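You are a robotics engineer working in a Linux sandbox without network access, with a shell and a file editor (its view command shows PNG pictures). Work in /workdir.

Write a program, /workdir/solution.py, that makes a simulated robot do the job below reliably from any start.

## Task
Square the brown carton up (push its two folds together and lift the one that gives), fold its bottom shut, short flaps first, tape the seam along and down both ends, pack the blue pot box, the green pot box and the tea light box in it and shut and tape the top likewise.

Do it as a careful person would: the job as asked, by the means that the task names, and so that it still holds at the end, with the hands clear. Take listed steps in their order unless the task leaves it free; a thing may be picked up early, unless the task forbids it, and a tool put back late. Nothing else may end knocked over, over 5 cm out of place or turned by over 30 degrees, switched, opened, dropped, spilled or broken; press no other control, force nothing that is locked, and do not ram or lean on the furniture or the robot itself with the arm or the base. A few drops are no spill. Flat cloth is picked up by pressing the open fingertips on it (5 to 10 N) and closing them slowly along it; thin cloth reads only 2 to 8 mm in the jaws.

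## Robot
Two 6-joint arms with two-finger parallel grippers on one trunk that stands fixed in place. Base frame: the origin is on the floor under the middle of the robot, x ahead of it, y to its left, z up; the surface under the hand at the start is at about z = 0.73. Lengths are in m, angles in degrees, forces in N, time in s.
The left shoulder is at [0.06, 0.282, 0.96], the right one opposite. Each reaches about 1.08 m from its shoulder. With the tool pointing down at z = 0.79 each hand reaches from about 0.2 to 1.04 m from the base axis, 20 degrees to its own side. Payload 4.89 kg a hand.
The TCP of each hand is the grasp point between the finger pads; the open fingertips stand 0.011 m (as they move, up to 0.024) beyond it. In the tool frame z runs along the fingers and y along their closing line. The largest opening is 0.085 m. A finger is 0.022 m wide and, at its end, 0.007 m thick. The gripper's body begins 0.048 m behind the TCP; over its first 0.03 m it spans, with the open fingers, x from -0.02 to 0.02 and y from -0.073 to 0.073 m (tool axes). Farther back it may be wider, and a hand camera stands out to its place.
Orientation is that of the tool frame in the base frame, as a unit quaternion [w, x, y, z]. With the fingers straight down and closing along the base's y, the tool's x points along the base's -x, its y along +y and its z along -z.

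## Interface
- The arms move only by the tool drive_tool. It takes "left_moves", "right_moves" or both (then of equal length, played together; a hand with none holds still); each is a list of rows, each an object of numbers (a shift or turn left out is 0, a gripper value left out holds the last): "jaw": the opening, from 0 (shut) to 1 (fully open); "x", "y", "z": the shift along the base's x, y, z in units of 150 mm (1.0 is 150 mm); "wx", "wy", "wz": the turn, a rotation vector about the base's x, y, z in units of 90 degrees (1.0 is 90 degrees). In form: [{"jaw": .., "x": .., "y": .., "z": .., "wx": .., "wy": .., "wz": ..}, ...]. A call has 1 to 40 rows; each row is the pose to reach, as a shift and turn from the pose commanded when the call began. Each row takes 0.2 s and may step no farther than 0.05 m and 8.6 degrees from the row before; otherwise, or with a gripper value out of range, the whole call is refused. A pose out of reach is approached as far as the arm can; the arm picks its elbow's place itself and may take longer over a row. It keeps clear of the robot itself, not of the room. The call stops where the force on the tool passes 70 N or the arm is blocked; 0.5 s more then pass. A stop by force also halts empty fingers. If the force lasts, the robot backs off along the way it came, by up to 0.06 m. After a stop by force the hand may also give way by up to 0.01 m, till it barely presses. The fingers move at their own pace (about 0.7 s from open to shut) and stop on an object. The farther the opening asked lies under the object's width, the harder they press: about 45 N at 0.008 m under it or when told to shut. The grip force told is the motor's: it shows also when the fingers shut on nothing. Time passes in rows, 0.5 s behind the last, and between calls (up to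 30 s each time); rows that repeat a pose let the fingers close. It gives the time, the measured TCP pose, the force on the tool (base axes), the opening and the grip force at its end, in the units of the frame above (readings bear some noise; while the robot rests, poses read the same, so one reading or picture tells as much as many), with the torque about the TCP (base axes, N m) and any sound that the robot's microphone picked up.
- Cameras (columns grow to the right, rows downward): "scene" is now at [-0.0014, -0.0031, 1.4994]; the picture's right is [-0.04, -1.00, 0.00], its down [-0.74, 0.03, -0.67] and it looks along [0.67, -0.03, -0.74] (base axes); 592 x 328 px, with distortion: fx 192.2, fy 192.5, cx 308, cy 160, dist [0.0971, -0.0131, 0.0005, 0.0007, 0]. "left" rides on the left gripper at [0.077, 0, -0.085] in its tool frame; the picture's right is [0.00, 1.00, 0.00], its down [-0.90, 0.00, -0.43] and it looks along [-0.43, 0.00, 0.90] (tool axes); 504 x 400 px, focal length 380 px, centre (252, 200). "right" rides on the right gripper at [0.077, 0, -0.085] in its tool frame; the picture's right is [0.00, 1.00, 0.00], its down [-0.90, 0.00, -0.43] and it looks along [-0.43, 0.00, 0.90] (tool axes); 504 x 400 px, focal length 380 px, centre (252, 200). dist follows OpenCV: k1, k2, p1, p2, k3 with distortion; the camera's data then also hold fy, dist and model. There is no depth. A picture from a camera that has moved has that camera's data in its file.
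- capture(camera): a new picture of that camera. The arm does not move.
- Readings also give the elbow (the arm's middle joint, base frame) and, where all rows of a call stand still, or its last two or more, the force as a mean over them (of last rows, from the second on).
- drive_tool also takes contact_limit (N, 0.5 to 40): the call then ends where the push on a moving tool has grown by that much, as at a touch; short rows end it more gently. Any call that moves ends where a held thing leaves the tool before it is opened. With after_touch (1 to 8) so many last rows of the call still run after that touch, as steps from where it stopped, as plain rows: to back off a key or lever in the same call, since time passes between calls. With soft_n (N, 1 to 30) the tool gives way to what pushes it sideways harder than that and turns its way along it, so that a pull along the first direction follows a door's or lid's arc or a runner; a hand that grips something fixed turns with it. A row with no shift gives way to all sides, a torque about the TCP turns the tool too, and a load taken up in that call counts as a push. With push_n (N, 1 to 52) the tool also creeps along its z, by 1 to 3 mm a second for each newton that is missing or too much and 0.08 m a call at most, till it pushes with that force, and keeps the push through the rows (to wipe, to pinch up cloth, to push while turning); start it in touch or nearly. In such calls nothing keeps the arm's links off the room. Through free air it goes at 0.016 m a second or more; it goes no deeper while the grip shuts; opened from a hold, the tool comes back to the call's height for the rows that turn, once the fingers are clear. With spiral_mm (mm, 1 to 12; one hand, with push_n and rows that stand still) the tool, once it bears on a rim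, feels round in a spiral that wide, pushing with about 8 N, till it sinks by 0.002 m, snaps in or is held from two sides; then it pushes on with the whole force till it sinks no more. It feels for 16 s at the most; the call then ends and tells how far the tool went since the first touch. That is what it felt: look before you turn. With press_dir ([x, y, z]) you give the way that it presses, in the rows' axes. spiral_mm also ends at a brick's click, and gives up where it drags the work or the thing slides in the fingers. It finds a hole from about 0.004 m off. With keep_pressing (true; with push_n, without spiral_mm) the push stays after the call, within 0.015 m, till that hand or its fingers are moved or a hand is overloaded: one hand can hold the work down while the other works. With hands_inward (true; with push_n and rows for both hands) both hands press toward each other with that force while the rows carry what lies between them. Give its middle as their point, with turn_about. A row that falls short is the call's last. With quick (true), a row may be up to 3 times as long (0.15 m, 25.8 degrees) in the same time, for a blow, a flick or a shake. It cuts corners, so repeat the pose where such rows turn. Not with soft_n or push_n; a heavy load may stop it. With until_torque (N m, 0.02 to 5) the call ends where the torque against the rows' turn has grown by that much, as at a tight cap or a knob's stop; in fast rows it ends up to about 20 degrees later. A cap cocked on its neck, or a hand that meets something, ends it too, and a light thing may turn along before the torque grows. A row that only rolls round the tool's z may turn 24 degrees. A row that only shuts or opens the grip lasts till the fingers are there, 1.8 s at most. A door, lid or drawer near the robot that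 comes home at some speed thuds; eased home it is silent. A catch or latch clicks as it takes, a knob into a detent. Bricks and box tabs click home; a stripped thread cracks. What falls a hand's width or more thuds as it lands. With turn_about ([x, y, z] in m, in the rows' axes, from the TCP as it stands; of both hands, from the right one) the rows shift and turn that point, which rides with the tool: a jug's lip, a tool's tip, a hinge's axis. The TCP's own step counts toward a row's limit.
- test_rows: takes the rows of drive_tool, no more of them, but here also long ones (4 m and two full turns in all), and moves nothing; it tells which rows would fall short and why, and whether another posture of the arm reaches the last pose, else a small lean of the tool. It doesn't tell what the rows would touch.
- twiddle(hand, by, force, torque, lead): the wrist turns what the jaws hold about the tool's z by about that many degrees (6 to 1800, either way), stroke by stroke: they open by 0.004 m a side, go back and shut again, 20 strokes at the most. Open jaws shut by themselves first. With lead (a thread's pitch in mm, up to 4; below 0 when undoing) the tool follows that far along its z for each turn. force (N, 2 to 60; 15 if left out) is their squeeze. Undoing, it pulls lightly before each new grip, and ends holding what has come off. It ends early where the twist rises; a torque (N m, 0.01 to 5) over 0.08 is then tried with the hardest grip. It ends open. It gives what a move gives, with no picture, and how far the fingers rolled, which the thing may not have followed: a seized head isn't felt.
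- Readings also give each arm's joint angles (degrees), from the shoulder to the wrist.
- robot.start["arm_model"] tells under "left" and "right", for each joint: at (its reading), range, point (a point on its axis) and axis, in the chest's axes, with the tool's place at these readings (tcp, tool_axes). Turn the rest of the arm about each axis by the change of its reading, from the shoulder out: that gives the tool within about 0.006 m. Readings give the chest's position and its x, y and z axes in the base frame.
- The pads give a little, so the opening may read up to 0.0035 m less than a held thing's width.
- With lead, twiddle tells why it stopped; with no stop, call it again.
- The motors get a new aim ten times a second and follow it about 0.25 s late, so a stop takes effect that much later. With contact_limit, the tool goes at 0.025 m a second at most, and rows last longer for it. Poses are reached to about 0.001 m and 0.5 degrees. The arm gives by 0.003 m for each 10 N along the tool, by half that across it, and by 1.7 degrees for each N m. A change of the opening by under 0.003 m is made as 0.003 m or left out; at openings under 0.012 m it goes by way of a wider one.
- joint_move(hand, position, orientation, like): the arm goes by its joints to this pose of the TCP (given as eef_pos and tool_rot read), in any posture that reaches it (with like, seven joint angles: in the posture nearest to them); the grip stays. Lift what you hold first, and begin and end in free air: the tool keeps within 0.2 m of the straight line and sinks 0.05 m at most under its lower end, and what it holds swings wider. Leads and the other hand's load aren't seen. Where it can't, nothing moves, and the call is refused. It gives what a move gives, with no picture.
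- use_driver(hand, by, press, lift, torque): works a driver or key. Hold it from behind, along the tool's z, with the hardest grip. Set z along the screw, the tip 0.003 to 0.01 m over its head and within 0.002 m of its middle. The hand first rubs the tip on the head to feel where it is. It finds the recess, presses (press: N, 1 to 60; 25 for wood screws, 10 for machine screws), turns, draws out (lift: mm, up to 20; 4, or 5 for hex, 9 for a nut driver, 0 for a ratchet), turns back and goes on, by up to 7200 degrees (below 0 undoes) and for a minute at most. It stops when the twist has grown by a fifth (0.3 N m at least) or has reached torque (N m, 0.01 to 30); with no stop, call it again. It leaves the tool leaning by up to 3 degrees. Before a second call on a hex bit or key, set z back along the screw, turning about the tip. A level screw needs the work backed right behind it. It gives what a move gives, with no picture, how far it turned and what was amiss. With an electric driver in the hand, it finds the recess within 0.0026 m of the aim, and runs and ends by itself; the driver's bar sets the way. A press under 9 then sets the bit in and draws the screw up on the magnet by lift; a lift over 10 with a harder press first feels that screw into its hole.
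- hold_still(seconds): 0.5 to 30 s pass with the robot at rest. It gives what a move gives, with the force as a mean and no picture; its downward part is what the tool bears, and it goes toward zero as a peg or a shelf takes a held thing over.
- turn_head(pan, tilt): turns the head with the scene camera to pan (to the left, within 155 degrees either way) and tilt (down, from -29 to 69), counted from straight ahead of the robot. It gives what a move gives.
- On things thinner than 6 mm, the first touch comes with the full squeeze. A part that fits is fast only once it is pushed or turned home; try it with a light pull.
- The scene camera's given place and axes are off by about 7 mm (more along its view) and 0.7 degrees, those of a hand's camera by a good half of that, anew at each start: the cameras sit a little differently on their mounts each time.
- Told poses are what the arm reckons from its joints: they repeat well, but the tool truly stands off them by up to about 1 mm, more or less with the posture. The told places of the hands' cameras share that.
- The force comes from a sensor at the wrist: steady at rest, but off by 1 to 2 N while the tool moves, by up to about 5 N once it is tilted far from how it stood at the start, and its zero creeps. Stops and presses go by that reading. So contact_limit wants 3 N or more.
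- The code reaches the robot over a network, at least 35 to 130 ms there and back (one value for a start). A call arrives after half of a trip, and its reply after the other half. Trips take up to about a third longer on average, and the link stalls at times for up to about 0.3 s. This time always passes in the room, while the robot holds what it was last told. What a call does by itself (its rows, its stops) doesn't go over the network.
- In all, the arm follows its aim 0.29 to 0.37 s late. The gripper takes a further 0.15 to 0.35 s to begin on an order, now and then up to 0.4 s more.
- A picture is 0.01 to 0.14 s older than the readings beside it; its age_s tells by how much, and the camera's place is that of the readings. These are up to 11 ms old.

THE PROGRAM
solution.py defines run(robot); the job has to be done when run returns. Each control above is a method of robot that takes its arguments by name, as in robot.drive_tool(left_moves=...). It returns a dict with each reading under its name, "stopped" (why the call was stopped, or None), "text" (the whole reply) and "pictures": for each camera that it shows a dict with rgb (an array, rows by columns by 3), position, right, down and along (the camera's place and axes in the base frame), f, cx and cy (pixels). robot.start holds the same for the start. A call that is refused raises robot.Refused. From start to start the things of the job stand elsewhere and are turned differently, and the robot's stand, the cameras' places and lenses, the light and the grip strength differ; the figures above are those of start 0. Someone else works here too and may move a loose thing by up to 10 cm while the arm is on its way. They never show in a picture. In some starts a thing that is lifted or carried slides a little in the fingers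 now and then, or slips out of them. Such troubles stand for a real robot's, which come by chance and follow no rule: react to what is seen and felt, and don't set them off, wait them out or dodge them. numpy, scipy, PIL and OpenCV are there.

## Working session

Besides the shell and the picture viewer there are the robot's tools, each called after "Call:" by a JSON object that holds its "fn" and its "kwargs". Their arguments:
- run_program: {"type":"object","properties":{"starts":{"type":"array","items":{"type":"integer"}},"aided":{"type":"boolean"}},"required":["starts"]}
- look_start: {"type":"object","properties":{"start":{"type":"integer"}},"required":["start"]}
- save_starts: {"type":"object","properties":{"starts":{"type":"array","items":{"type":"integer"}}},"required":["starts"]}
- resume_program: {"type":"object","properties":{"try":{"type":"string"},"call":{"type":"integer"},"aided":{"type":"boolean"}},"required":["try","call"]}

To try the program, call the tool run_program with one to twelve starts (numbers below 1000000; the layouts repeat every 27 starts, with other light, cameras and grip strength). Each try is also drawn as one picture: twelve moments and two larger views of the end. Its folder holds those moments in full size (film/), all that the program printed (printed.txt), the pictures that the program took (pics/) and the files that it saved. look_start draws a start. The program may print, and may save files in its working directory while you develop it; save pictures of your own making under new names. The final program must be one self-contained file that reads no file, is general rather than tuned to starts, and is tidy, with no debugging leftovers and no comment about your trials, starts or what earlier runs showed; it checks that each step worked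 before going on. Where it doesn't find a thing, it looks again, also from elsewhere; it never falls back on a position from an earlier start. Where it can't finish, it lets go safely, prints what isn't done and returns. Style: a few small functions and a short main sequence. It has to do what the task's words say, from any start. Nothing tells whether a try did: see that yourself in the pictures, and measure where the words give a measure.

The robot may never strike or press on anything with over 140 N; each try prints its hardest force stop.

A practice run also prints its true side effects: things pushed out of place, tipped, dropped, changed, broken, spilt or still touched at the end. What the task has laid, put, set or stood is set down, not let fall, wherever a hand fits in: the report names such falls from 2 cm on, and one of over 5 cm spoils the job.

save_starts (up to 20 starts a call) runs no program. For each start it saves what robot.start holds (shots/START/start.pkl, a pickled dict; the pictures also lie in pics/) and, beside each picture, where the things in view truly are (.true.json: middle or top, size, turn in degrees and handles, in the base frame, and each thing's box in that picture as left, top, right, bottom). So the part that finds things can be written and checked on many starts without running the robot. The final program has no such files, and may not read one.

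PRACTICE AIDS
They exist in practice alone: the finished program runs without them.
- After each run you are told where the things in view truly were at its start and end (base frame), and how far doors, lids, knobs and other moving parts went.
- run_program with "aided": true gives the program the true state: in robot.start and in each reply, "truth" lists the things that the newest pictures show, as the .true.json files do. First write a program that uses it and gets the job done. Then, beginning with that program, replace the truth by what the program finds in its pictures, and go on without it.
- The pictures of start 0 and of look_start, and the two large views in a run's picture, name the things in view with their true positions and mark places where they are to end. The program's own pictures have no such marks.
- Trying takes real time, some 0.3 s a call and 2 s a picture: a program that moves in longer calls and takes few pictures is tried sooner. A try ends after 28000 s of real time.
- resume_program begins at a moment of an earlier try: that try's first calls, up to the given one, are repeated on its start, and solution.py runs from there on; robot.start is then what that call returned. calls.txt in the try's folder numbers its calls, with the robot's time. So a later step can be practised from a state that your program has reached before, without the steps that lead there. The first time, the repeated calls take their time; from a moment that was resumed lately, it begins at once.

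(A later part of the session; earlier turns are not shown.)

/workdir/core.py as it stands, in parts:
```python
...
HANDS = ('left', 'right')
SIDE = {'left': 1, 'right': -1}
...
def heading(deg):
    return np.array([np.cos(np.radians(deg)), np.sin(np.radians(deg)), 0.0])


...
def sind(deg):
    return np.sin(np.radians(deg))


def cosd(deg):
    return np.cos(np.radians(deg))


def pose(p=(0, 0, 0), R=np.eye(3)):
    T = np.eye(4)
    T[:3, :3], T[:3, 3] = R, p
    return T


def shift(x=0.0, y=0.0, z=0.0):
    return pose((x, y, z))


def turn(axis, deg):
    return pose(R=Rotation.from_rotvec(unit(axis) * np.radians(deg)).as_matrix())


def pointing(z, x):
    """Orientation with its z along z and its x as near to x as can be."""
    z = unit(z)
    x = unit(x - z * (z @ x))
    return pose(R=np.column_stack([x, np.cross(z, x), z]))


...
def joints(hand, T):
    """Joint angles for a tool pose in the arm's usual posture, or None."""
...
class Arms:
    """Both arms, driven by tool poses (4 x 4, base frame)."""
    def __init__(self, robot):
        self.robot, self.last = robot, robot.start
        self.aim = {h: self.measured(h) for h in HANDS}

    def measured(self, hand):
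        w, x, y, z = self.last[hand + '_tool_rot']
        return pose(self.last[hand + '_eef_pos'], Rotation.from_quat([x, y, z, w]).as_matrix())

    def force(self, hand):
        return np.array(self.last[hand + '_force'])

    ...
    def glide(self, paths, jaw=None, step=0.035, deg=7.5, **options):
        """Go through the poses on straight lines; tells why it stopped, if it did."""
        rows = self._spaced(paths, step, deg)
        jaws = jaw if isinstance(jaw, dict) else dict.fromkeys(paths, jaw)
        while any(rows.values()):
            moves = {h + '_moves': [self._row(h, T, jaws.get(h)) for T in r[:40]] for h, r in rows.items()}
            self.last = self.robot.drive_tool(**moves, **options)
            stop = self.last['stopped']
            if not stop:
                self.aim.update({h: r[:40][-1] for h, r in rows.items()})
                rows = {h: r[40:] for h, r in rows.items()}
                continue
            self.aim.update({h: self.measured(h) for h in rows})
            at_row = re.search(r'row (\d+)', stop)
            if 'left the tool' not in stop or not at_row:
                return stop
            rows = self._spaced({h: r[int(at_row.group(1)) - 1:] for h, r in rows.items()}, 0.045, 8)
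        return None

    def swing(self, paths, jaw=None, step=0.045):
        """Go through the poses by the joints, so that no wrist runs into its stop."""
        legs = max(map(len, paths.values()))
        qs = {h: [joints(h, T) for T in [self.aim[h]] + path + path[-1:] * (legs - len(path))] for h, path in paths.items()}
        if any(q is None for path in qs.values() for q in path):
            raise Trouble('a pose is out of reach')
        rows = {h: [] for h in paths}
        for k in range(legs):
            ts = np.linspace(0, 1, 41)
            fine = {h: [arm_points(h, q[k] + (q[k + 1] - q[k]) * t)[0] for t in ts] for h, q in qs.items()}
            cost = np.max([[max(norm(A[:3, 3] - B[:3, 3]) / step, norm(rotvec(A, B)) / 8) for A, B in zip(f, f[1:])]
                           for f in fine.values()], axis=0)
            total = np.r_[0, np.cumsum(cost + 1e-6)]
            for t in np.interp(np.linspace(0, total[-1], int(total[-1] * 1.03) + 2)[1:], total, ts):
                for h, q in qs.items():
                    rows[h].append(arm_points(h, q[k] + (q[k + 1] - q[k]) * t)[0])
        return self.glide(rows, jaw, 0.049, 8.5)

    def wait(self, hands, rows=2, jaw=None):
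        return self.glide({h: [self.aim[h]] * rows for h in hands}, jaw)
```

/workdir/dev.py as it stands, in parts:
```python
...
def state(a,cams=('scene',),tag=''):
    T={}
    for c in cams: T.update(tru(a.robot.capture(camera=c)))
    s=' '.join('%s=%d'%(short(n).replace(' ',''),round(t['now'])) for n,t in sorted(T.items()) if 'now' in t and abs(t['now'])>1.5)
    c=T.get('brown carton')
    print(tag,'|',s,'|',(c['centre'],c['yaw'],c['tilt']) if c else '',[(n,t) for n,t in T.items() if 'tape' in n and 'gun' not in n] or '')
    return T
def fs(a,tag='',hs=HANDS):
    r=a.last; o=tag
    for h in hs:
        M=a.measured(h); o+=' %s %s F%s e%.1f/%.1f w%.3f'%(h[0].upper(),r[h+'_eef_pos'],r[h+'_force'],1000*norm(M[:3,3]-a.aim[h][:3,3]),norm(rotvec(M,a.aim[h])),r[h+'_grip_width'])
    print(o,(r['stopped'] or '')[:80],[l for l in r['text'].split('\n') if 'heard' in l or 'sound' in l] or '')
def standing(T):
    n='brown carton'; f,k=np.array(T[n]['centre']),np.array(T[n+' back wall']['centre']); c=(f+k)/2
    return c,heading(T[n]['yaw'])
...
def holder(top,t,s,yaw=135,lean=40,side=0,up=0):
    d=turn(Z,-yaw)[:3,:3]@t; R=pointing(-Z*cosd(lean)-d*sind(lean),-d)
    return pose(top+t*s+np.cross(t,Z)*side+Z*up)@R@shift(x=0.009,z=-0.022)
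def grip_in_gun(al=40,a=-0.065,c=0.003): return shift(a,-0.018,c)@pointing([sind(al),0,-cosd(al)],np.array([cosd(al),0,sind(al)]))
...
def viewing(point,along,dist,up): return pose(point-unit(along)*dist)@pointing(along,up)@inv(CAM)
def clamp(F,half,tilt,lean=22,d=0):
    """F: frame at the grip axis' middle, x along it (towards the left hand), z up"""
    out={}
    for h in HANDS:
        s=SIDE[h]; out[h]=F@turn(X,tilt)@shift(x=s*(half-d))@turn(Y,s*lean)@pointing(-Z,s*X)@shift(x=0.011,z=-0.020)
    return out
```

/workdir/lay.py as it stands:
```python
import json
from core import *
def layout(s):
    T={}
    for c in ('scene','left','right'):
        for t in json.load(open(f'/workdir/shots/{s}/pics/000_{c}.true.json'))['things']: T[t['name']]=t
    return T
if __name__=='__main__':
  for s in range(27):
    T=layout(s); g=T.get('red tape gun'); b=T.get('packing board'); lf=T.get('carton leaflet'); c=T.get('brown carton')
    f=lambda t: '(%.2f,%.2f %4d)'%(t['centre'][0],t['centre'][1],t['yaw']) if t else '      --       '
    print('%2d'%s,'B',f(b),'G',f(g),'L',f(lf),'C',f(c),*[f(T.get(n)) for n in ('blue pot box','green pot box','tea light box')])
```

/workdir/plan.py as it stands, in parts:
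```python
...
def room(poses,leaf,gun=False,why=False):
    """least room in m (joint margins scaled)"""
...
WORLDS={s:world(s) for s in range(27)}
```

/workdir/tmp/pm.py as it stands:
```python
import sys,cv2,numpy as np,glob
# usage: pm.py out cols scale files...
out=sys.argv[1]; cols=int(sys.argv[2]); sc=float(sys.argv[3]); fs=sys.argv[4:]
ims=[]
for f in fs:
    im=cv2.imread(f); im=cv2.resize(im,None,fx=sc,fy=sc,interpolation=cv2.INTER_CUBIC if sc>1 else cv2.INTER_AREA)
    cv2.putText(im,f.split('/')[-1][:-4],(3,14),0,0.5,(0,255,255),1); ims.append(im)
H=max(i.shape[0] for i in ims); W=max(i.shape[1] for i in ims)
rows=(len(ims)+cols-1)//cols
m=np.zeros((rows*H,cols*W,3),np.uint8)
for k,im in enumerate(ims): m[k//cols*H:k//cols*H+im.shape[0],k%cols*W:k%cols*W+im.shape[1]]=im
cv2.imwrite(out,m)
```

View /workdir/tmp/m.png

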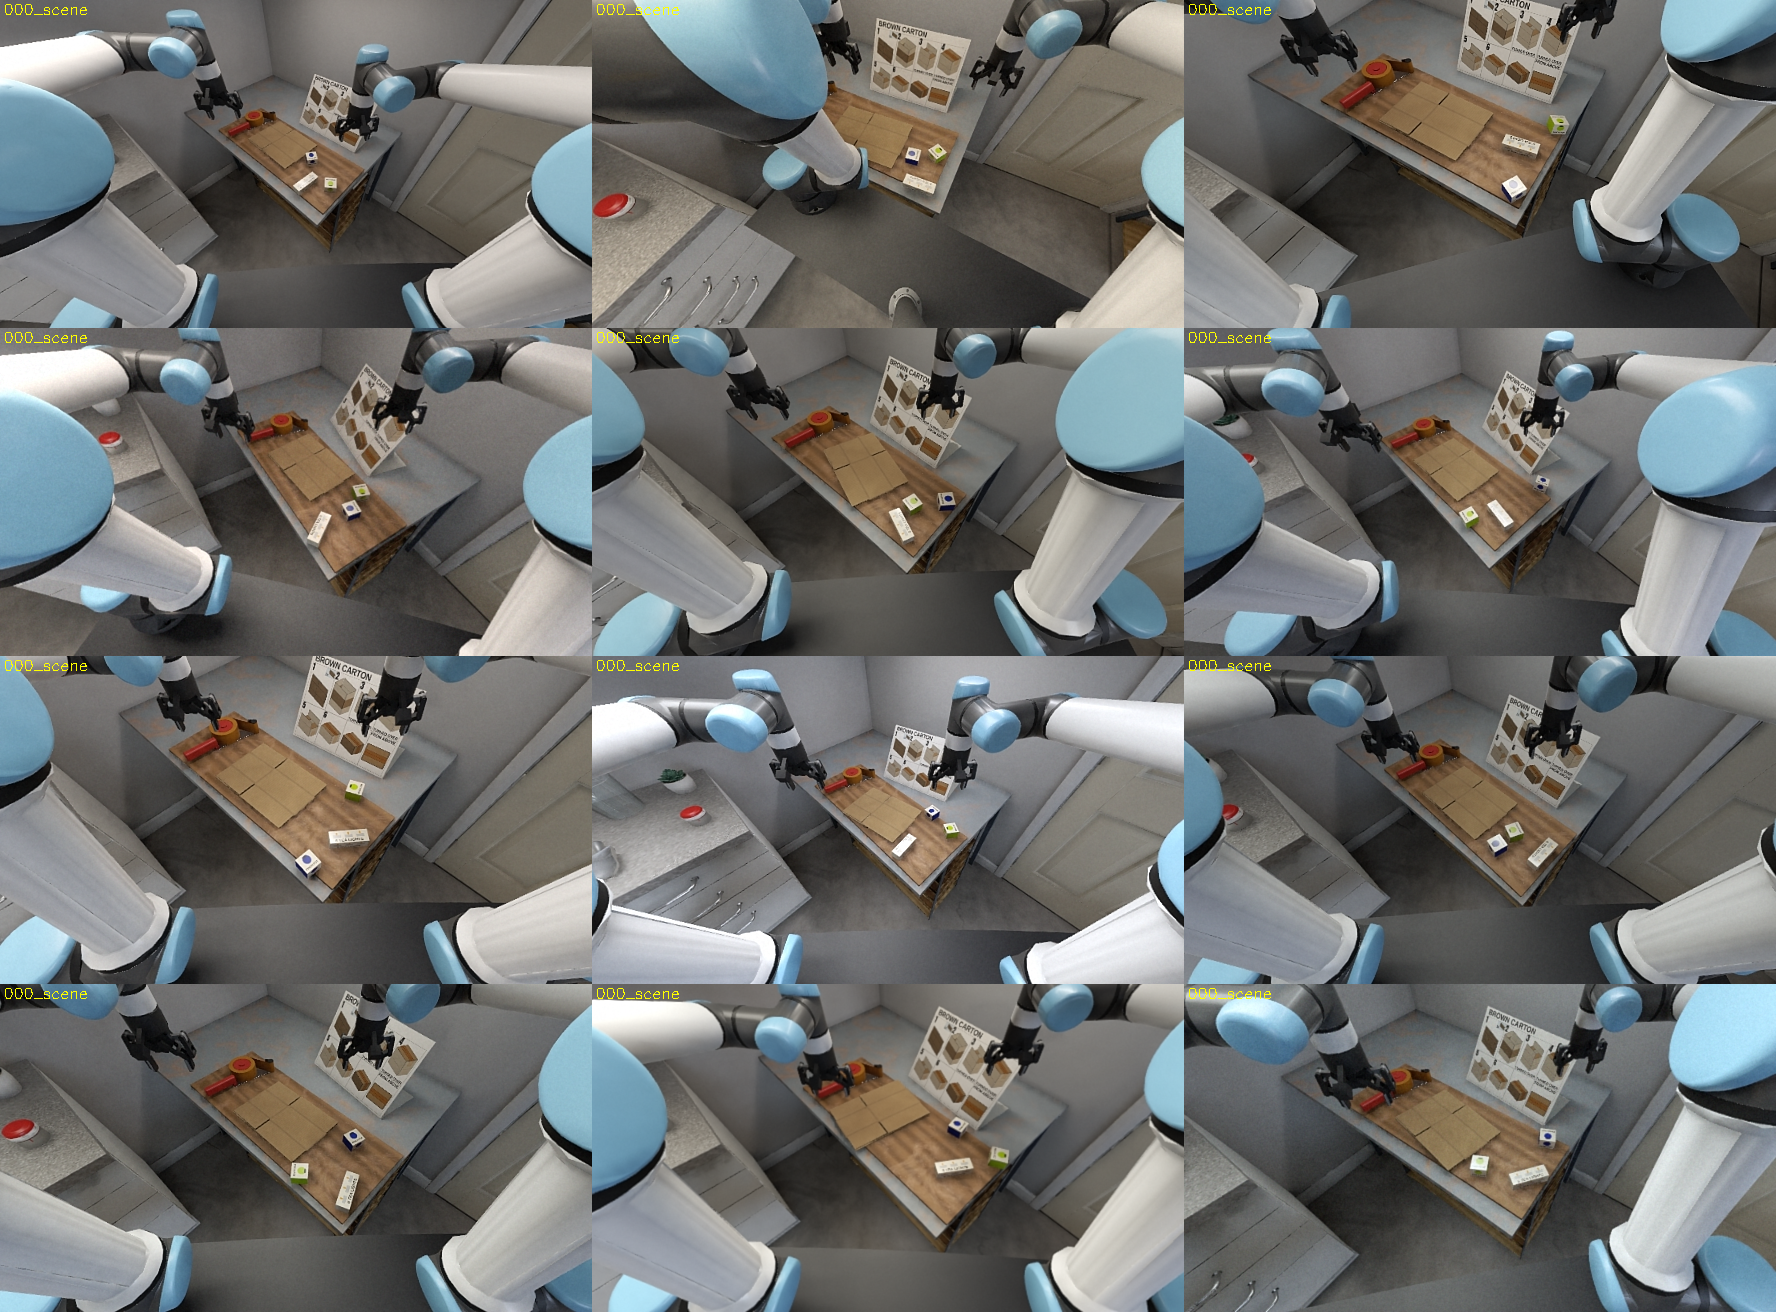

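```bash
cd /workdir; python3 - <<'E'
s=open('core.py').read()
s=s.replace("            self.aim.update({h: self.measured(h) for h in rows})\n","            self.aim = {h: self.measured(h) for h in HANDS}\n")
s=s.replace("        legs = max(map(len, paths.values()))\n","        self.aim.update({h: self.measured(h) for h in paths})\n        legs = max(map(len, paths.values()))\n")
open('core.py','w').write(s)
E
cat > solution.py <<'E'
import sys; sys.path.insert(0,'/workdir')
from dev import *
def seq(Hs): return {h:[H[h] for H in Hs] for h in HANDS}
def run(robot):
    a=Arms(robot)
    top=np.array([0.594,0.130,0.9175]); t=heading(32); l=np.cross(Z,t); G=grip_in_gun(46,-0.065,0.002)
    P=pose([0.843,0.333,0.771])@turn(Z,-49.5)@G
    a.glide({'right':[holder(top,t,-0.06,up=0.05),holder(top,t,-0.06,up=0.1,side=0.1)]}); state(a)
    a.swing({'left':[shift(z=0.25)@P]}); a.swing({'left':[shift(z=0.02)@P]}); a.wait(['left']); F0=a.force('left')
    for z in np.arange(0.006,-0.01,-0.002):
        a.glide({'left':[shift(z=z)@P]*3}); print('put %.3f'%z,a.force('left')-F0,a.last['left_wrist_torque'])
        if (a.force('left')-F0)[2]>4: break
    a.wait(['left'],5,0.6); a.glide({'left':[P@shift(z=-0.08)]}); fs(a,'off'); print(state(a,('left',)).get('red tape gun'))
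    a.swing({'left':[shift(z=0.2)@P@shift(z=-0.08),viewing(top+0.1*t,-t*0.6-Z-l*0.3,0.3,-t)]}); state(a,('left','scene'))
    def tip(c,psi0,psi1,t0,h0,h1):
        F=lambda z,psi: pose([c[0],c[1],0.742+z])@turn(Z,psi)
        a.swing(seq([clamp(F(h0+0.15,psi0),0.1035,t0,25,-0.04)]),jaw=0.5); a.glide(seq([clamp(F(h0,psi0),0.1035,t0,25,-0.025),clamp(F(h0,psi0),0.1035,t0,25,-0.006)]*1)); a.wait(HANDS)
        F0=a.force('left')-a.force('right'); state(a)
        for d in np.arange(-0.002,0.012,0.002):
            a.glide(seq([clamp(F(h0,psi0),0.1035,t0,25,d)]*2)); f=(a.force('left')-a.force('right')-F0)@heading(psi0)/2; print('clamp %.3f %.1f'%(d,f))
            if f>10: break
        a.glide(seq([clamp(F(0.125,psi0),0.1035,t0,25,d)]),step=0.02); fs(a,'up'); state(a)
        a.glide(seq([clamp(F(0.125,psi0+(psi1-psi0)*k),0.1035,t0+90*k,25,d) for k in np.linspace(0,1,14)[1:]])); fs(a,'turned'); state(a)
        for z in (h1+0.006,h1+0.003,h1,h1-0.002):
            a.glide(seq([clamp(F(z,psi1),0.1035,t0+90,25,d)]*2),step=0.02); fs(a,'down')
        a.glide(seq([clamp(F(h1,psi1),0.1035,t0+90,25,-0.025),clamp(F(h1+0.15,psi1),0.1035,t0+90,25,-0.04)]),step=0.02); T=state(a); print(standing(T) if 'brown carton back wall' in T else '')
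    tip(top,32,45,-45,0.0875,0.0735)
    tip(top,45,45,-60,0.0735,0.0875)
E
```

```text
(no output)
```

Call:
{"fn": "resume_program", "kwargs": {"try": "runs/025_start4", "call": 147, "aided": true}}

```text
start 4: the program crashed; ended at 237 s after 15 calls; force stops 0; side effects: none; picture: runs/026_start4/film.png
truly, at the start (base frame, m): brown carton middle [0.624, 0.172, 0.744], turned -131.0 degrees; blue pot box middle [0.505, -0.244, 0.763], turned -149.0 degrees; brown carton inside top [0.59, 0.202, 0.815], turned -131.0 degrees; green pot box middle [0.302, 0.008, 0.763], turned 87.0 degrees; tea light box middle [0.371, -0.048, 0.76], turned 59.0 degrees; brown carton right top flap middle [0.575, -0.01, 0.746], turned to -0.0 degrees (shut 90.0, open 0.0); brown carton back top flap middle [0.597, 0.01, 0.753], turned to 0.0 degrees (shut 90.0, open 0.0); brown carton left bottom flap middle [0.581, 0.249, 0.75], turned to 0.0 degrees (shut 90.0, open 0.0); brown carton right wall middle [0.512, 0.044, 0.746], turned to 2.0 degrees (shut 90.0, open 0.0); brown carton front bottom flap middle [0.559, 0.229, 0.744], turned to 0.0 degrees (shut 90.0, open 0.0); brown carton back wall middle [0.532, 0.067, 0.753], turned to 178.0 degrees (shut 90.0, open 0.0); brown carton left wall middle [0.644, 0.195, 0.75], turned to 2.0 degrees (shut 90.0, open 0.0); red tape gun middle [0.843, 0.333, 0.771], turned -50.0 degrees; carton leaflet middle [0.842, -0.158, 0.863], turned -138.0 degrees; brown carton left top flap middle [0.706, 0.141, 0.75], turned to 0.0 degrees (shut 90.0, open 0.0); brown carton back bottom flap middle [0.467, 0.123, 0.753], turned to 0.0 degrees (shut 90.0, open 0.0)
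truly, at the end (base frame, m): brown carton middle [0.557, 0.19, 0.863], turned -148.0 degrees; blue pot box middle [0.505, -0.244, 0.763], turned -149.0 degrees; brown carton inside top [0.594, 0.129, 0.908], turned -148.0 degrees; green pot box middle [0.302, 0.008, 0.763], turned 87.0 degrees; tea light box middle [0.369, -0.05, 0.76], turned 59.0 degrees; brown carton back bottom flap middle [0.613, 0.098, 0.914], turned to 90.9 degrees (shut 90.0, open 0.0); red tape gun middle [0.843, 0.331, 0.771], turned -50.0 degrees; brown carton right bottom flap middle [0.537, 0.094, 0.905], turned to 99.0 degrees (shut 90.0, open 0.0); brown carton back wall middle [0.631, 0.068, 0.863], turned to 90.4 degrees (shut 90.0, open 0.0); brown carton front bottom flap middle [0.575, 0.16, 0.914], turned to 91.0 degrees (shut 90.0, open 0.0); brown carton right wall middle [0.507, 0.075, 0.863], turned to 89.6 degrees (shut 90.0, open 0.0); brown carton left bottom flap middle [0.651, 0.164, 0.904], turned to 100.3 degrees (shut 90.0, open 0.0); brown carton left wall middle [0.681, 0.183, 0.863], turned to 89.6 degrees (shut 90.0, open 0.0); brown carton back top flap middle [0.631, 0.068, 0.777], turned to 0.7 degrees (shut 90.0, open 0.0); brown carton right top flap middle [0.507, 0.076, 0.781], turned to -0.0 degrees (shut 90.0, open 0.0); brown carton front top flap middle [0.557, 0.191, 0.777], turned to -0.2 degrees (shut 90.0, open 0.0)
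truly, parts that move: brown carton right top flap turns from 90 (shut) to 0 (open) degrees: -0 at the start, -0 to -0 on the way, -0 at the end; brown carton back top flap turns from 90 (shut) to 0 (open) degrees: 0 at the start, 0 to 0.9 on the way, 0.7 at the end; brown carton left bottom flap turns from 90 (shut) to 0 (open) degrees: 0 at the start, 0 to 100.5 on the way, 100.3 at the end; brown carton right wall turns from 90 (shut) to 0 (open) degrees: 2 at the start, 2 to 89.6 on the way, 89.6 at the end; brown carton front bottom flap turns from 90 (shut) to 0 (open) degrees: 0 at the start, 0 to 91 on the way, 91 at the end; brown carton back wall turns from 90 (shut) to 0 (open) degrees: 178 at the start, 90.4 to 178 on the way, 90.4 at the end; brown carton left wall turns from 90 (shut) to 0 (open) degrees: 2 at the start, 2 to 89.6 on the way, 89.6 at the end; brown carton left top flap turns from 90 (shut) to 0 (open) degrees: 0 at the start, 0 to 0 on the way, 0 at the end
 | backB=91 backW=90 frontB=91 leftB=100 leftW=90 rightB=99 rightW=90 | ([0.557, 0.19, 0.863], -148.0, 90) 
put 0.006 [ 0.  -0.3 -0.2] [0.35, 0.42, -0.05]
put 0.004 [ 0.2 -0.4 -0.2] [0.36, 0.45, -0.05]
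put 0.002 [-0.2 -0.4 -0.1] [0.36, 0.41, -0.03]
put 0.000 [ 0.2  0.  -0.1] [0.34, 0.45, -0.08]
put -0.002 [0.1 0.4 3.3] [0.27, 0.41, -0.05]
put -0.004 [-0.3  0.4  8.2] [0.14, 0.4, -0.06]
off L [0.7499, 0.414, 0.829] F[1.0, -0.8, 0.2] e0.7/0.4 w0.051 R [0.5945, 0.0066, 1.0402] F[-2.1, 0.7, -1.3] e0.3/0.1 w0.051  
 | backB=91 backW=90 frontB=91 leftB=100 leftW=90 rightB=99 rightW=90 | ([0.557, 0.19, 0.863], -148.0, 90) 
{'name': 'red tape gun', 'centre': [0.843, 0.331, 0.771], 'size': [0.307, 0.125, 0.058], 'yaw': -50.0, 'tilt': 0, 'foot_top_z': [0.742, 0.8], 'handles': [[0.769, 0.391, 0.771]]}
Traceback (most recent call last):
  File "solution.py", line 14, in run
    a.swing({'left':[shift(z=0.2)@P@shift(z=-0.08),viewing(top+0.1*t,-t*0.6-Z-l*0.3,0.3,-t)]}); state(a,('left','scene'))
    ~~~~~~~^^^^^^^^^^^^^^^^^^^^^^^^^^^^^^^^^^^^^^^^^^^^^^^^^^^^^^^^^^^^^^^^^^^^^^^^^^^^^^^^^^^
  File "/workdir/core.py", line 184, in swing
    raise Trouble('a pose is out of reach')
core.Trouble: a pose is out of reach
```

```bash
cd /workdir; tail -3 runs/026_start4/calls.txt; python3 - <<'E'
import sys; sys.path.insert(0,'/workdir')
from dev import *
top=np.array([0.594,0.130,0.9175]); t=heading(32); l=np.cross(Z,t)
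print(joints('left',viewing(top+0.08*t,-t*0.9-Z,0.27,t)))
s=open('solution.py').read().split('\n')
i=[k for k,x in enumerate(s) if "holder(top,t,-0.06,up=0.05)" in x][0]; j=[k for k,x in enumerate(s) if "viewing(" in x][0]
s[i:j+1]=["    a.swing({'left':[shift(z=0.2)@P@shift(z=-0.08),viewing(top+0.08*t,-t*0.9-Z,0.27,t)]}); state(a,('left','scene'))"]
open('solution.py','w').write('\n'.join(s))
E
```

```text
160 236.0 s drive_tool
161 237.3 s drive_tool
162 237.3 s capture
[   2.668    35.7037   52.974    75.0281   80.7307 -146.4438]
```

Call:
{"fn": "resume_program", "kwargs": {"try": "runs/026_start4", "call": 161, "aided": true}}

```text
start 4: the program crashed; ended at 247 s after 4 calls; force stops 0; side effects: none; picture: runs/027_start4/film.png
truly, at the start (base frame, m): brown carton middle [0.624, 0.172, 0.744], turned -131.0 degrees; blue pot box middle [0.505, -0.244, 0.763], turned -149.0 degrees; brown carton inside top [0.59, 0.202, 0.815], turned -131.0 degrees; green pot box middle [0.302, 0.008, 0.763], turned 87.0 degrees; tea light box middle [0.371, -0.048, 0.76], turned 59.0 degrees; brown carton right top flap middle [0.575, -0.01, 0.746], turned to -0.0 degrees (shut 90.0, open 0.0); brown carton back top flap middle [0.597, 0.01, 0.753], turned to 0.0 degrees (shut 90.0, open 0.0); brown carton left bottom flap middle [0.581, 0.249, 0.75], turned to 0.0 degrees (shut 90.0, open 0.0); brown carton right wall middle [0.512, 0.044, 0.746], turned to 2.0 degrees (shut 90.0, open 0.0); brown carton front bottom flap middle [0.559, 0.229, 0.744], turned to 0.0 degrees (shut 90.0, open 0.0); brown carton back wall middle [0.532, 0.067, 0.753], turned to 178.0 degrees (shut 90.0, open 0.0); brown carton left wall middle [0.644,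 0.195, 0.75], turned to 2.0 degrees (shut 90.0, open 0.0); red tape gun middle [0.843, 0.333, 0.771], turned -50.0 degrees; carton leaflet middle [0.842, -0.158, 0.863], turned -138.0 degrees; brown carton left top flap middle [0.706, 0.141, 0.75], turned to 0.0 degrees (shut 90.0, open 0.0); brown carton back bottom flap middle [0.467, 0.123, 0.753], turned to 0.0 degrees (shut 90.0, open 0.0)
truly, at the end (base frame, m): brown carton middle [0.557, 0.19, 0.863], turned -148.0 degrees; blue pot box middle [0.505, -0.244, 0.763], turned -149.0 degrees; brown carton inside top [0.594, 0.129, 0.908], turned -148.0 degrees; green pot box middle [0.302, 0.008, 0.763], turned 87.0 degrees; tea light box middle [0.369, -0.05, 0.76], turned 59.0 degrees; brown carton back bottom flap middle [0.613, 0.098, 0.914], turned to 90.9 degrees (shut 90.0, open 0.0); brown carton right bottom flap middle [0.537, 0.094, 0.905], turned to 99.0 degrees (shut 90.0, open 0.0); brown carton left bottom flap middle [0.651, 0.164, 0.904], turned to 100.3 degrees (shut 90.0, open 0.0); brown carton back wall middle [0.631, 0.068, 0.863], turned to 90.4 degrees (shut 90.0, open 0.0); brown carton front bottom flap middle [0.575, 0.16, 0.914], turned to 91.0 degrees (shut 90.0, open 0.0); brown carton left wall middle [0.681, 0.183, 0.863], turned to 89.6 degrees (shut 90.0, open 0.0); brown carton right wall middle [0.507, 0.075, 0.863], turned to 89.6 degrees (shut 90.0, open 0.0); brown carton back top flap middle [0.631, 0.068, 0.777], turned to 0.7 degrees (shut 90.0, open 0.0); brown carton right top flap middle [0.507, 0.076, 0.781], turned to -0.0 degrees (shut 90.0, open 0.0); brown carton left top flap middle [0.681, 0.183, 0.781], turned to 0.0 degrees (shut 90.0, open 0.0); brown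 carton front top flap middle [0.557, 0.191, 0.777], turned to -0.2 degrees (shut 90.0, open 0.0)
truly, parts that move: brown carton right top flap turns from 90 (shut) to 0 (open) degrees: -0 at the start, -0 to -0 on the way, -0 at the end; brown carton back top flap turns from 90 (shut) to 0 (open) degrees: 0 at the start, 0 to 0.7 on the way, 0.7 at the end; brown carton left bottom flap turns from 90 (shut) to 0 (open) degrees: 0 at the start, 0 to 100.3 on the way, 100.3 at the end; brown carton right wall turns from 90 (shut) to 0 (open) degrees: 2 at the start, 2 to 89.6 on the way, 89.6 at the end; brown carton front bottom flap turns from 90 (shut) to 0 (open) degrees: 0 at the start, 0 to 91 on the way, 91 at the end; brown carton back wall turns from 90 (shut) to 0 (open) degrees: 178 at the start, 90.4 to 178 on the way, 90.4 at the end; brown carton left wall turns from 90 (shut) to 0 (open) degrees: 2 at the start, 2 to 89.6 on the way, 89.6 at the end; brown carton left top flap turns from 90 (shut) to 0 (open) degrees: 0 at the start, 0 to 0 on the way, 0 at the end
 | backB=91 backW=90 frontB=91 leftB=100 leftW=90 rightB=99 rightW=90 | ([0.557, 0.19, 0.863], -148.0, 90) 
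Traceback (most recent call last):
  File "solution.py", line 21, in run
    tip(top,32,45,-45,0.0875,0.0735)
    ~~~^^^^^^^^^^^^^^^^^^^^^^^^^^^^^
  File "solution.py", line 11, in tip
    a.swing(seq([clamp(F(h0+0.15,psi0),0.1035,t0,25,-0.04)]),jaw=0.5); a.glide(seq([clamp(F(h0,psi0),0.1035,t0,25,-0.025),clamp(F(h0,psi0),0.1035,t0,25,-0.006)]*1)); a.wait(HANDS)
    ~~~~~~~^^^^^^^^^^^^^^^^^^^^^^^^^^^^^^^^^^^^^^^^^^^^^^^^^^^^^^^^^^
  File "/workdir/core.py", line 184, in swing
    raise Trouble('a pose is out of reach')
core.Trouble: a pose is out of reach
```

```bash
cd /workdir; tail -4 runs/027_start4/calls.txt; python3 - <<'E'
import sys; sys.path.insert(0,'/workdir')
from plan import *
top=np.array([0.594,0.130,0.9175]); c=top; leaf=WORLDS[4][1]
F=lambda z,psi: pose([c[0],c[1],0.742+z])@turn(Z,psi)
for psi0,psi1,t0,h0,h1 in ((32,50,-38,0.0875,0.0735),(50,45,-60,0.0735,0.0875)):
    for H in [clamp(F(h0+0.12,psi0),0.1035,t0,25,-0.04),clamp(F(h0,psi0),0.1035,t0,25,-0.025)]+[clamp(F(0.125,psi0+(psi1-psi0)*k),0.1035,t0+90*k,25,0) for k in np.linspace(0,1,4)]+[clamp(F(h1,psi1),0.1035,t0+90,25,-0.025),clamp(F(h1+0.12,psi1),0.1035,t0+90,25,-0.04)]: print(room(H,leaf,why=True),end=' ')
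    print()
s=open('solution.py').read().split('\n')
s=[x for x in s if 'viewing(' not in x]
s='\n'.join(s).replace('+0.15,','+0.12,').replace('tip(top,32,45,-45','tip(top,32,50,-38').replace('tip(top,45,45','tip(top,50,45')
open('solution.py','w').write(s)
E
python3 tmp/pm.py tmp/m.png 2 1.3 runs/027_start4/pics/*left.png runs/027_start4/pics/*scene.png
```

```text
162 246.0 s drive_tool
163 246.8 s drive_tool
164 246.9 s capture
165 246.9 s capture
(0.025, 'left lim5') (0.029, 'left lim5') (0.036, 'left lim5') (0.166, 'left lim5') (0.127, 'right leaf w1') (0.016, 'right leaf w3') (0.007, 'right leaf w3') (-1, 'left unreach') 
(0.077, 'left sing') (0.042, 'right low w2') (0.078, 'left sing') (0.158, 'left low w3') (0.149, 'right leaf w1') (0.117, 'right leaf fore') (0.114, 'right leaf w3') (0.072, 'left far') 
```

View /workdir/tmp/m.png

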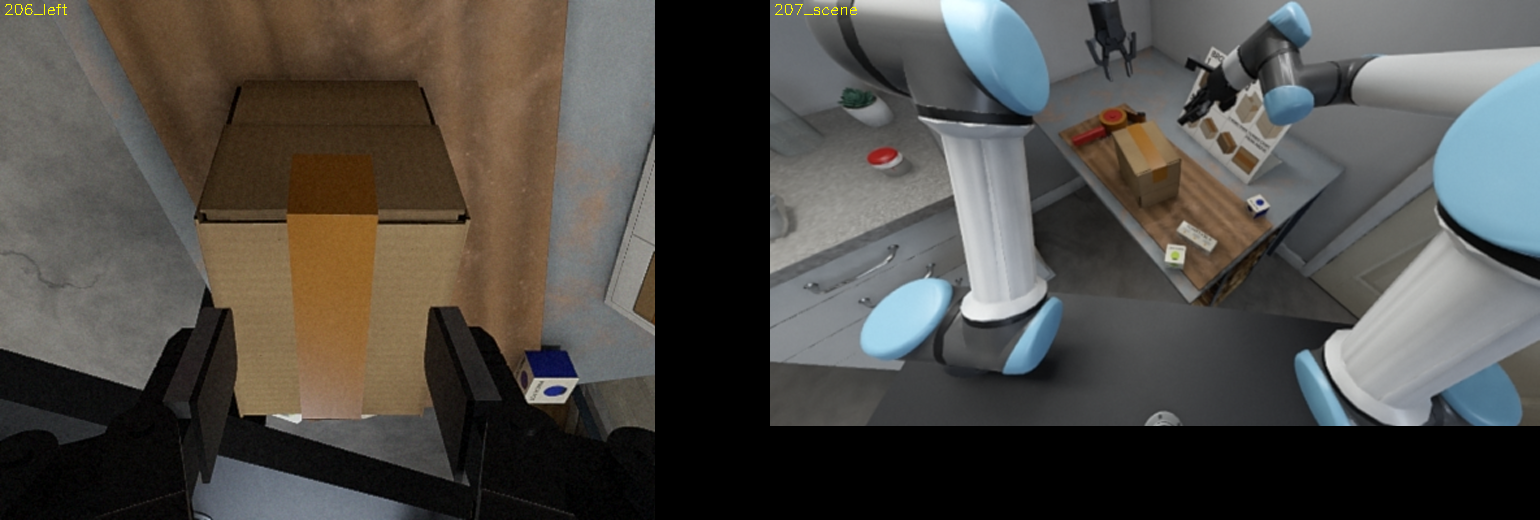

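```bash
cd /workdir
cat > solution.py <<'E'
import sys; sys.path.insert(0,'/workdir')
from dev import *
def seq(Hs): return {h:[H[h] for H in Hs] for h in HANDS}
def run(robot):
    a=Arms(robot)
    c=np.array([0.594,0.130,0.9175])
    F=lambda z,psi: pose([c[0],c[1],0.742+z])@turn(Z,psi)
    def tip(psi0,psi1,t0,h0,h1,was):
        a.glide(seq([clamp(F(h0,psi0),0.1035,t,25,-0.03) for t in np.linspace(was,t0,10)]+[clamp(F(h0,psi0),0.1035,t0,25,-0.006)]*2))
        F0=a.force('left')-a.force('right'); state(a)
        for d in np.arange(-0.002,0.012,0.002):
            a.glide(seq([clamp(F(h0,psi0),0.1035,t0,25,d)]*2)); f=(a.force('left')-a.force('right')-F0)@heading(psi0)/2; print('clamp %.3f %.1f'%(d,f))
            if f>10: break
        a.glide(seq([clamp(F(0.125,psi0),0.1035,t0,25,d)]),step=0.02); fs(a,'up'); state(a)
        a.glide(seq([clamp(F(0.125,psi0+(psi1-psi0)*k),0.1035,t0+90*k,25,d) for k in np.linspace(0,1,14)[1:]])); fs(a,'turned'); state(a)
        for z in (h1+0.006,h1+0.003,h1,h1-0.002):
            a.glide(seq([clamp(F(z,psi1),0.1035,t0+90,25,d)]*2),step=0.02); fs(a,'down')
        a.glide(seq([clamp(F(h1,psi1),0.1035,t0+90,25,-0.03)]),step=0.02); T=state(a); print(standing(T) if 'brown carton back wall' in T else '')
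    a.swing(seq([clamp(F(0.24,32),0.1035,-10,25,-0.05)]),jaw=0.5); a.swing(seq([clamp(F(0.0875,32),0.1035,-10,25,-0.035)]))
    tip(32,48,-38,0.0875,0.0735,-10)
    tip(48,45,-60,0.0735,0.0875,52)
    a.glide(seq([clamp(F(0.0875,45),0.1035,0,25,-0.035),clamp(F(0.26,45),0.1035,0,25,-0.06)])); state(a,('scene','left','right'))
E
```

```text
(no output)
```

Call:
{"fn": "resume_program", "kwargs": {"try": "runs/027_start4", "call": 163, "aided": true}}

```text
start 4: the program ran to its end; ended at 295 s after 39 calls; force stops 0; side effects: none; picture: runs/028_start4/film.png
truly, at the start (base frame, m): brown carton middle [0.624, 0.172, 0.744], turned -131.0 degrees; blue pot box middle [0.505, -0.244, 0.763], turned -149.0 degrees; brown carton inside top [0.59, 0.202, 0.815], turned -131.0 degrees; green pot box middle [0.302, 0.008, 0.763], turned 87.0 degrees; tea light box middle [0.371, -0.048, 0.76], turned 59.0 degrees; brown carton right top flap middle [0.575, -0.01, 0.746], turned to -0.0 degrees (shut 90.0, open 0.0); brown carton back top flap middle [0.597, 0.01, 0.753], turned to 0.0 degrees (shut 90.0, open 0.0); brown carton left bottom flap middle [0.581, 0.249, 0.75], turned to 0.0 degrees (shut 90.0, open 0.0); brown carton right wall middle [0.512, 0.044, 0.746], turned to 2.0 degrees (shut 90.0, open 0.0); brown carton front bottom flap middle [0.559, 0.229, 0.744], turned to 0.0 degrees (shut 90.0, open 0.0); brown carton back wall middle [0.532, 0.067, 0.753], turned to 178.0 degrees (shut 90.0, open 0.0); brown carton left wall middle [0.644, 0.195, 0.75], turned to 2.0 degrees (shut 90.0, open 0.0); red tape gun middle [0.843, 0.333, 0.771], turned -50.0 degrees; carton leaflet middle [0.842, -0.158, 0.863], turned -138.0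 degrees; brown carton left top flap middle [0.706, 0.141, 0.75], turned to 0.0 degrees (shut 90.0, open 0.0); brown carton back bottom flap middle [0.467, 0.123, 0.753], turned to 0.0 degrees (shut 90.0, open 0.0)
truly, at the end (base frame, m): brown carton middle [0.645, 0.079, 0.794], turned -135.0 degrees; blue pot box middle [0.505, -0.244, 0.763], turned -149.0 degrees; green pot box middle [0.302, 0.008, 0.763], turned 87.0 degrees; tea light box middle [0.369, -0.05, 0.76], turned 59.0 degrees; brown carton left top flap middle [0.666, 0.201, 0.877], turned to 1.4 degrees (shut 90.0, open 0.0); brown carton right top flap middle [0.522, 0.059, 0.877], turned to 1.1 degrees (shut 90.0, open 0.0); brown carton left wall middle [0.666, 0.202, 0.794], turned to 89.6 degrees (shut 90.0, open 0.0); brown carton right wall middle [0.522, 0.059, 0.794], turned to 89.6 degrees (shut 90.0, open 0.0); brown carton back top flap middle [0.544, 0.181, 0.881], turned to 0.7 degrees (shut 90.0, open 0.0); brown carton front top flap middle [0.645, 0.079, 0.881], turned to -0.1 degrees (shut 90.0, open 0.0); brown carton left bottom flap middle [0.642, 0.177, 0.753], turned to 99.3 degrees (shut 90.0, open 0.0); red tape gun middle [0.843, 0.331, 0.771], turned -50.0 degrees; brown carton back wall middle [0.543, 0.181, 0.794], turned to 90.4 degrees (shut 90.0, open 0.0); packing board middle [0.631, 0.116, 0.736], turned -135.0 degrees; brown carton front bottom flap middle [0.62, 0.105, 0.744], turned to 90.9 degrees (shut 90.0, open 0.0)
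truly, parts that move: brown carton right top flap turns from 90 (shut) to 0 (open) degrees: -0 at the start, -0 to 1.1 on the way, 1.1 at the end; brown carton back top flap turns from 90 (shut) to 0 (open) degrees: 0 at the start, 0 to 0.7 on the way, 0.7 at the end; brown carton left bottom flap turns from 90 (shut) to 0 (open) degrees: 0 at the start, 0 to 100.3 on the way, 99.3 at the end; brown carton right wall turns from 90 (shut) to 0 (open) degrees: 2 at the start, 2 to 89.6 on the way, 89.6 at the end; brown carton front bottom flap turns from 90 (shut) to 0 (open) degrees: 0 at the start, 0 to 91 on the way, 90.9 at the end; brown carton back wall turns from 90 (shut) to 0 (open) degrees: 178 at the start, 90.4 to 178 on the way, 90.4 at the end; brown carton left wall turns from 90 (shut) to 0 (open) degrees: 2 at the start, 2 to 89.6 on the way, 89.6 at the end; brown carton left top flap turns from 90 (shut) to 0 (open) degrees: 0 at the start, 0 to 2.1 on the way, 1.4 at the end
 leftW=90 rightB=99 rightW=90 | ([0.556, 0.191, 0.901], -148.0, 90) 
turned L [0.6841, 0.2138, 0.8757] F[10.4, 15.4, -0.4] e4.7/0.8 w0.043 R [0.5199, 0.0327, 0.8744] F[-12.3, -11.7, -2.9] e4.1/0.8 w0.043  
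 | backB=91 backW=90 frontB=91 leftB=100 leftT=2 leftW=90 rightB=99 rightW=90 | ([0.619, 0.107, 0.936], -133.0, 179) 
down L [0.6844, 0.2139, 0.8299] F[10.1, 15.1, -0.5] e4.9/0.7 w0.043 R [0.5196, 0.0325, 0.8287] F[-11.3, -11.4, -2.6] e4.5/0.7 w0.043  
down L [0.6842, 0.2137, 0.8275] F[10.6, 16.3, 0.1] e4.7/0.8 w0.043 R [0.5197, 0.0329, 0.8266] F[-12.8, -11.5, 0.7] e4.1/0.7 w0.043  
down L [0.6843, 0.2142, 0.8249] F[10.1, 16.4, 2.7] e5.2/0.8 w0.044 R [0.5206, 0.0322, 0.8248] F[-10.6, -10.4, 2.4] e4.0/0.6 w0.044  
down L [0.6843, 0.2142, 0.8245] F[9.4, 15.5, 5.6] e5.8/0.6 w0.044 R [0.5206, 0.0324, 0.8235] F[-9.4, -11.3, 3.8] e4.1/0.4 w0.044  
 | backB=91 backW=90 frontB=91 leftB=100 leftW=90 rightB=98 rightW=90 | ([0.619, 0.107, 0.887], -133.0, 180) 
(array([0.6185, 0.1065, 0.8155]), array([-0.682 , -0.7314,  0.    ]))
 | backB=91 backW=90 frontB=91 leftB=100 leftW=90 rightB=98 rightW=90 | ([0.619, 0.107, 0.887], -133.0, 180) 
clamp -0.002 0.0
clamp 0.000 4.0
clamp 0.002 9.8
clamp 0.004 15.4
up L [0.6673, 0.23, 0.8743] F[11.9, 11.5, 0.9] e5.5/0.9 w0.043 R [0.5036, 0.0475, 0.8735] F[-12.2, -13.2, -1.5] e3.9/0.6 w0.042  
 | backB=91 backW=90 frontB=91 leftB=100 leftW=90 rightB=98 rightW=90 | ([0.619, 0.108, 0.939], -133.0, 180) 
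turned L [0.6861, 0.2118, 0.8799] F[10.0, 12.2, -0.3] e5.2/0.6 w0.043 R [0.5123, 0.0395, 0.8777] F[-11.6, -8.8, -1.8] e4.0/0.8 w0.042  
 | backB=91 backW=90 frontB=91 leftB=100 leftW=90 rightB=98 rightW=90 | ([0.645, 0.079, 0.832], -135.0, 90) 
down L [0.6854, 0.2122, 0.8482] F[10.1, 11.5, -0.5] e4.9/0.5 w0.043 R [0.5118, 0.0396, 0.8469] F[-11.7, -9.0, -1.2] e4.2/0.8 w0.042  
down L [0.6859, 0.2121, 0.8448] F[9.2, 11.1, -0.3] e5.2/0.6 w0.043 R [0.5122, 0.0394, 0.8434] F[-11.4, -8.2, -1.1] e4.1/0.7 w0.042  
down L [0.6861, 0.212, 0.8425] F[9.2, 10.9, 1.3] e5.4/0.6 w0.043 R [0.5123, 0.0394, 0.8405] F[-12.2, -8.8, -1.1] e4.0/0.8 w0.042  
down L [0.6863, 0.2121, 0.8423] F[8.5, 10.8, 4.4] e6.3/0.5 w0.043 R [0.5123, 0.0397, 0.8401] F[-10.3, -8.4, 2.0] e3.9/0.6 w0.043  
 | backB=91 backW=90 frontB=91 leftB=99 leftW=90 rightB=98 rightW=90 | ([0.645, 0.079, 0.794], -135.0, 90) 
(array([0.594, 0.13 , 0.794]), array([-0.7071, -0.7071,  0.    ]))
 | backW=90 frontB=91 leftB=99 leftW=90 rightB=98 rightW=90 | ([0.645, 0.079, 0.794], -135.0, 90)
```

```bash
cd /workdir; tail -5 runs/028_start4/calls.txt
python3 tmp/pm.py tmp/m.png 3 1.1 $(ls runs/028_start4/pics/*.png | tail -3)
```

```text
198 292.0 s capture
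199 294.5 s drive_tool
200 294.5 s capture
201 294.6 s capture
202 294.6 s capture
```

View /workdir/tmp/m.png

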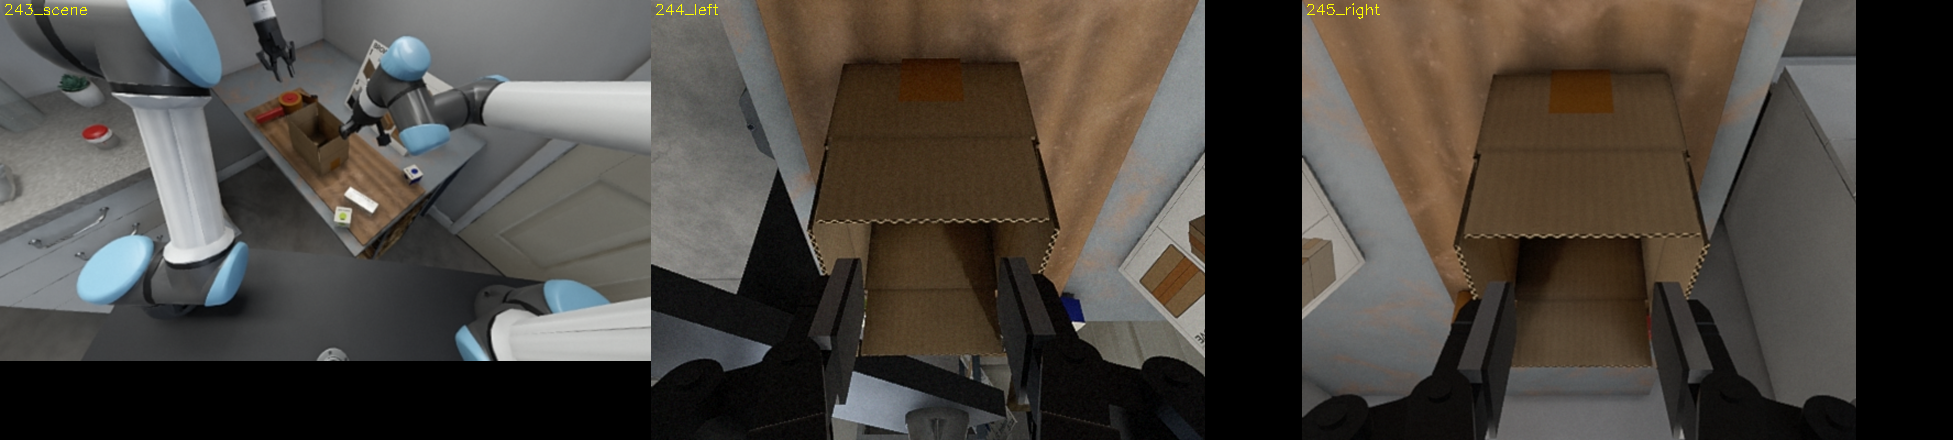

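```bash
cd /workdir
cat >> dev.py <<'E'
def seq(Hs): return {h:[H[h] for H in Hs] for h in Hs[0]}
def on_flap(H,phi,lean,r=0.042,face=1,gap=0.0):
    """H: frame on the hinge, x outward, z up. Shut fingertips on the outer (face=1) or inner face."""
    n=face*np.array([cosd(phi),0,sind(phi)]); R=turn(Y,lean)@pointing(-Z,X)
    return H@pose(r*np.array([-sind(phi),0,cosd(phi)])+n*(0.0035+gap+0.011*abs(R[:3,0]@n)))@R@shift(z=-0.024)
def short_hinges(K): return {h:K@turn(Z,90-90*SIDE[h])@shift(0.1,0,-0.0077) for h in HANDS}
def long_hinges(K): return {h:K@turn(Z,90*SIDE[h])@shift(0.07,0,-0.0035) for h in HANDS}
def straddle(K,s,y=0,z=0,yaw=110,lean=40): return K@shift(s,y,z)@turn(Z,-yaw)@turn(Y,lean)@pointing(-Z,-X)@shift(x=0.009,z=-0.012)
def spanning(K,z): return K@shift(0,-0.04,z)@turn(X,-15)@pointing(-Z,-Y)@shift(z=-0.013)
E
cat > tmp/t1.py <<'E'
import sys; sys.path.insert(0,'/workdir')
from plan import *
leaf=WORLDS[4][1]; K=pose([0.594,0.13,0.8492])@turn(Z,45); L=long_hinges(K); S=short_hinges(K)
print('splay',[room({h:on_flap(L[h],p,20,face=-1,gap=g) for h in HANDS},leaf,why=True) for p,g in ((0,0.016),(-45,0),(-95,0))])
print('pack',[room({'right':K@shift(u,v,-0.05)@pointing(-Z,-np.sign(v)*Y)},leaf,why=True) for u,v in ((-.03,.03),(-.03,-.03),(.033,-.03))])
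print('short',[room({h:on_flap(S[h],p,l) for h in HANDS},leaf,why=True) for p,l in ((0,20),(90,20),(135,10))])
print('span',[room({'right':spanning(K,-0.005),'left':on_flap(L['left']@shift(y=0.03),p,l,gap=g)},leaf,why=True) for p,l,g in ((0,40,0.06),(90,40,0),(90,50,0))])
print('B',[room({'right':straddle(K,0.05,y,z),'left':on_flap(L['left']@shift(y=0.03),90,40)},leaf,why=True) for y,z in ((-0.16,0.1),(-0.16,0.04),(-0.09,0.04),(-0.046,0),(0,0))])
print(holder(K[:3,3],heading(45),0.05,110,40)-straddle(K,0.05))
E
python3 tmp/t1.py
```

```text
splay [(0.088, 'w3-w3'), (0.061, 'right leaf cam'), (0.039, 'right leaf cam')]
pack [(0.102, 'right low w3'), (0.082, 'right leaf w1'), (0.083, 'right leaf w1')]
short [(0.159, 'right leaf w1'), (0.118, 'right leaf w1'), (0.085, 'w3-w3')]
span [(0.076, 'left lim2'), (0.039, 'w3-w3'), (0.053, 'knuckle-w3')]
B [(0.036, 'right leaf w3'), (-0.0, 'right leaf w3'), (0.053, 'right leaf w3'), (0.013, 'right leaf fore'), (0.015, 'right leaf w1')]
[[ 0.      0.      0.      0.0027]
 [-0.     -0.      0.     -0.0058]
 [ 0.      0.      0.      0.0077]
 [ 0.      0.      0.      0.    ]]
```

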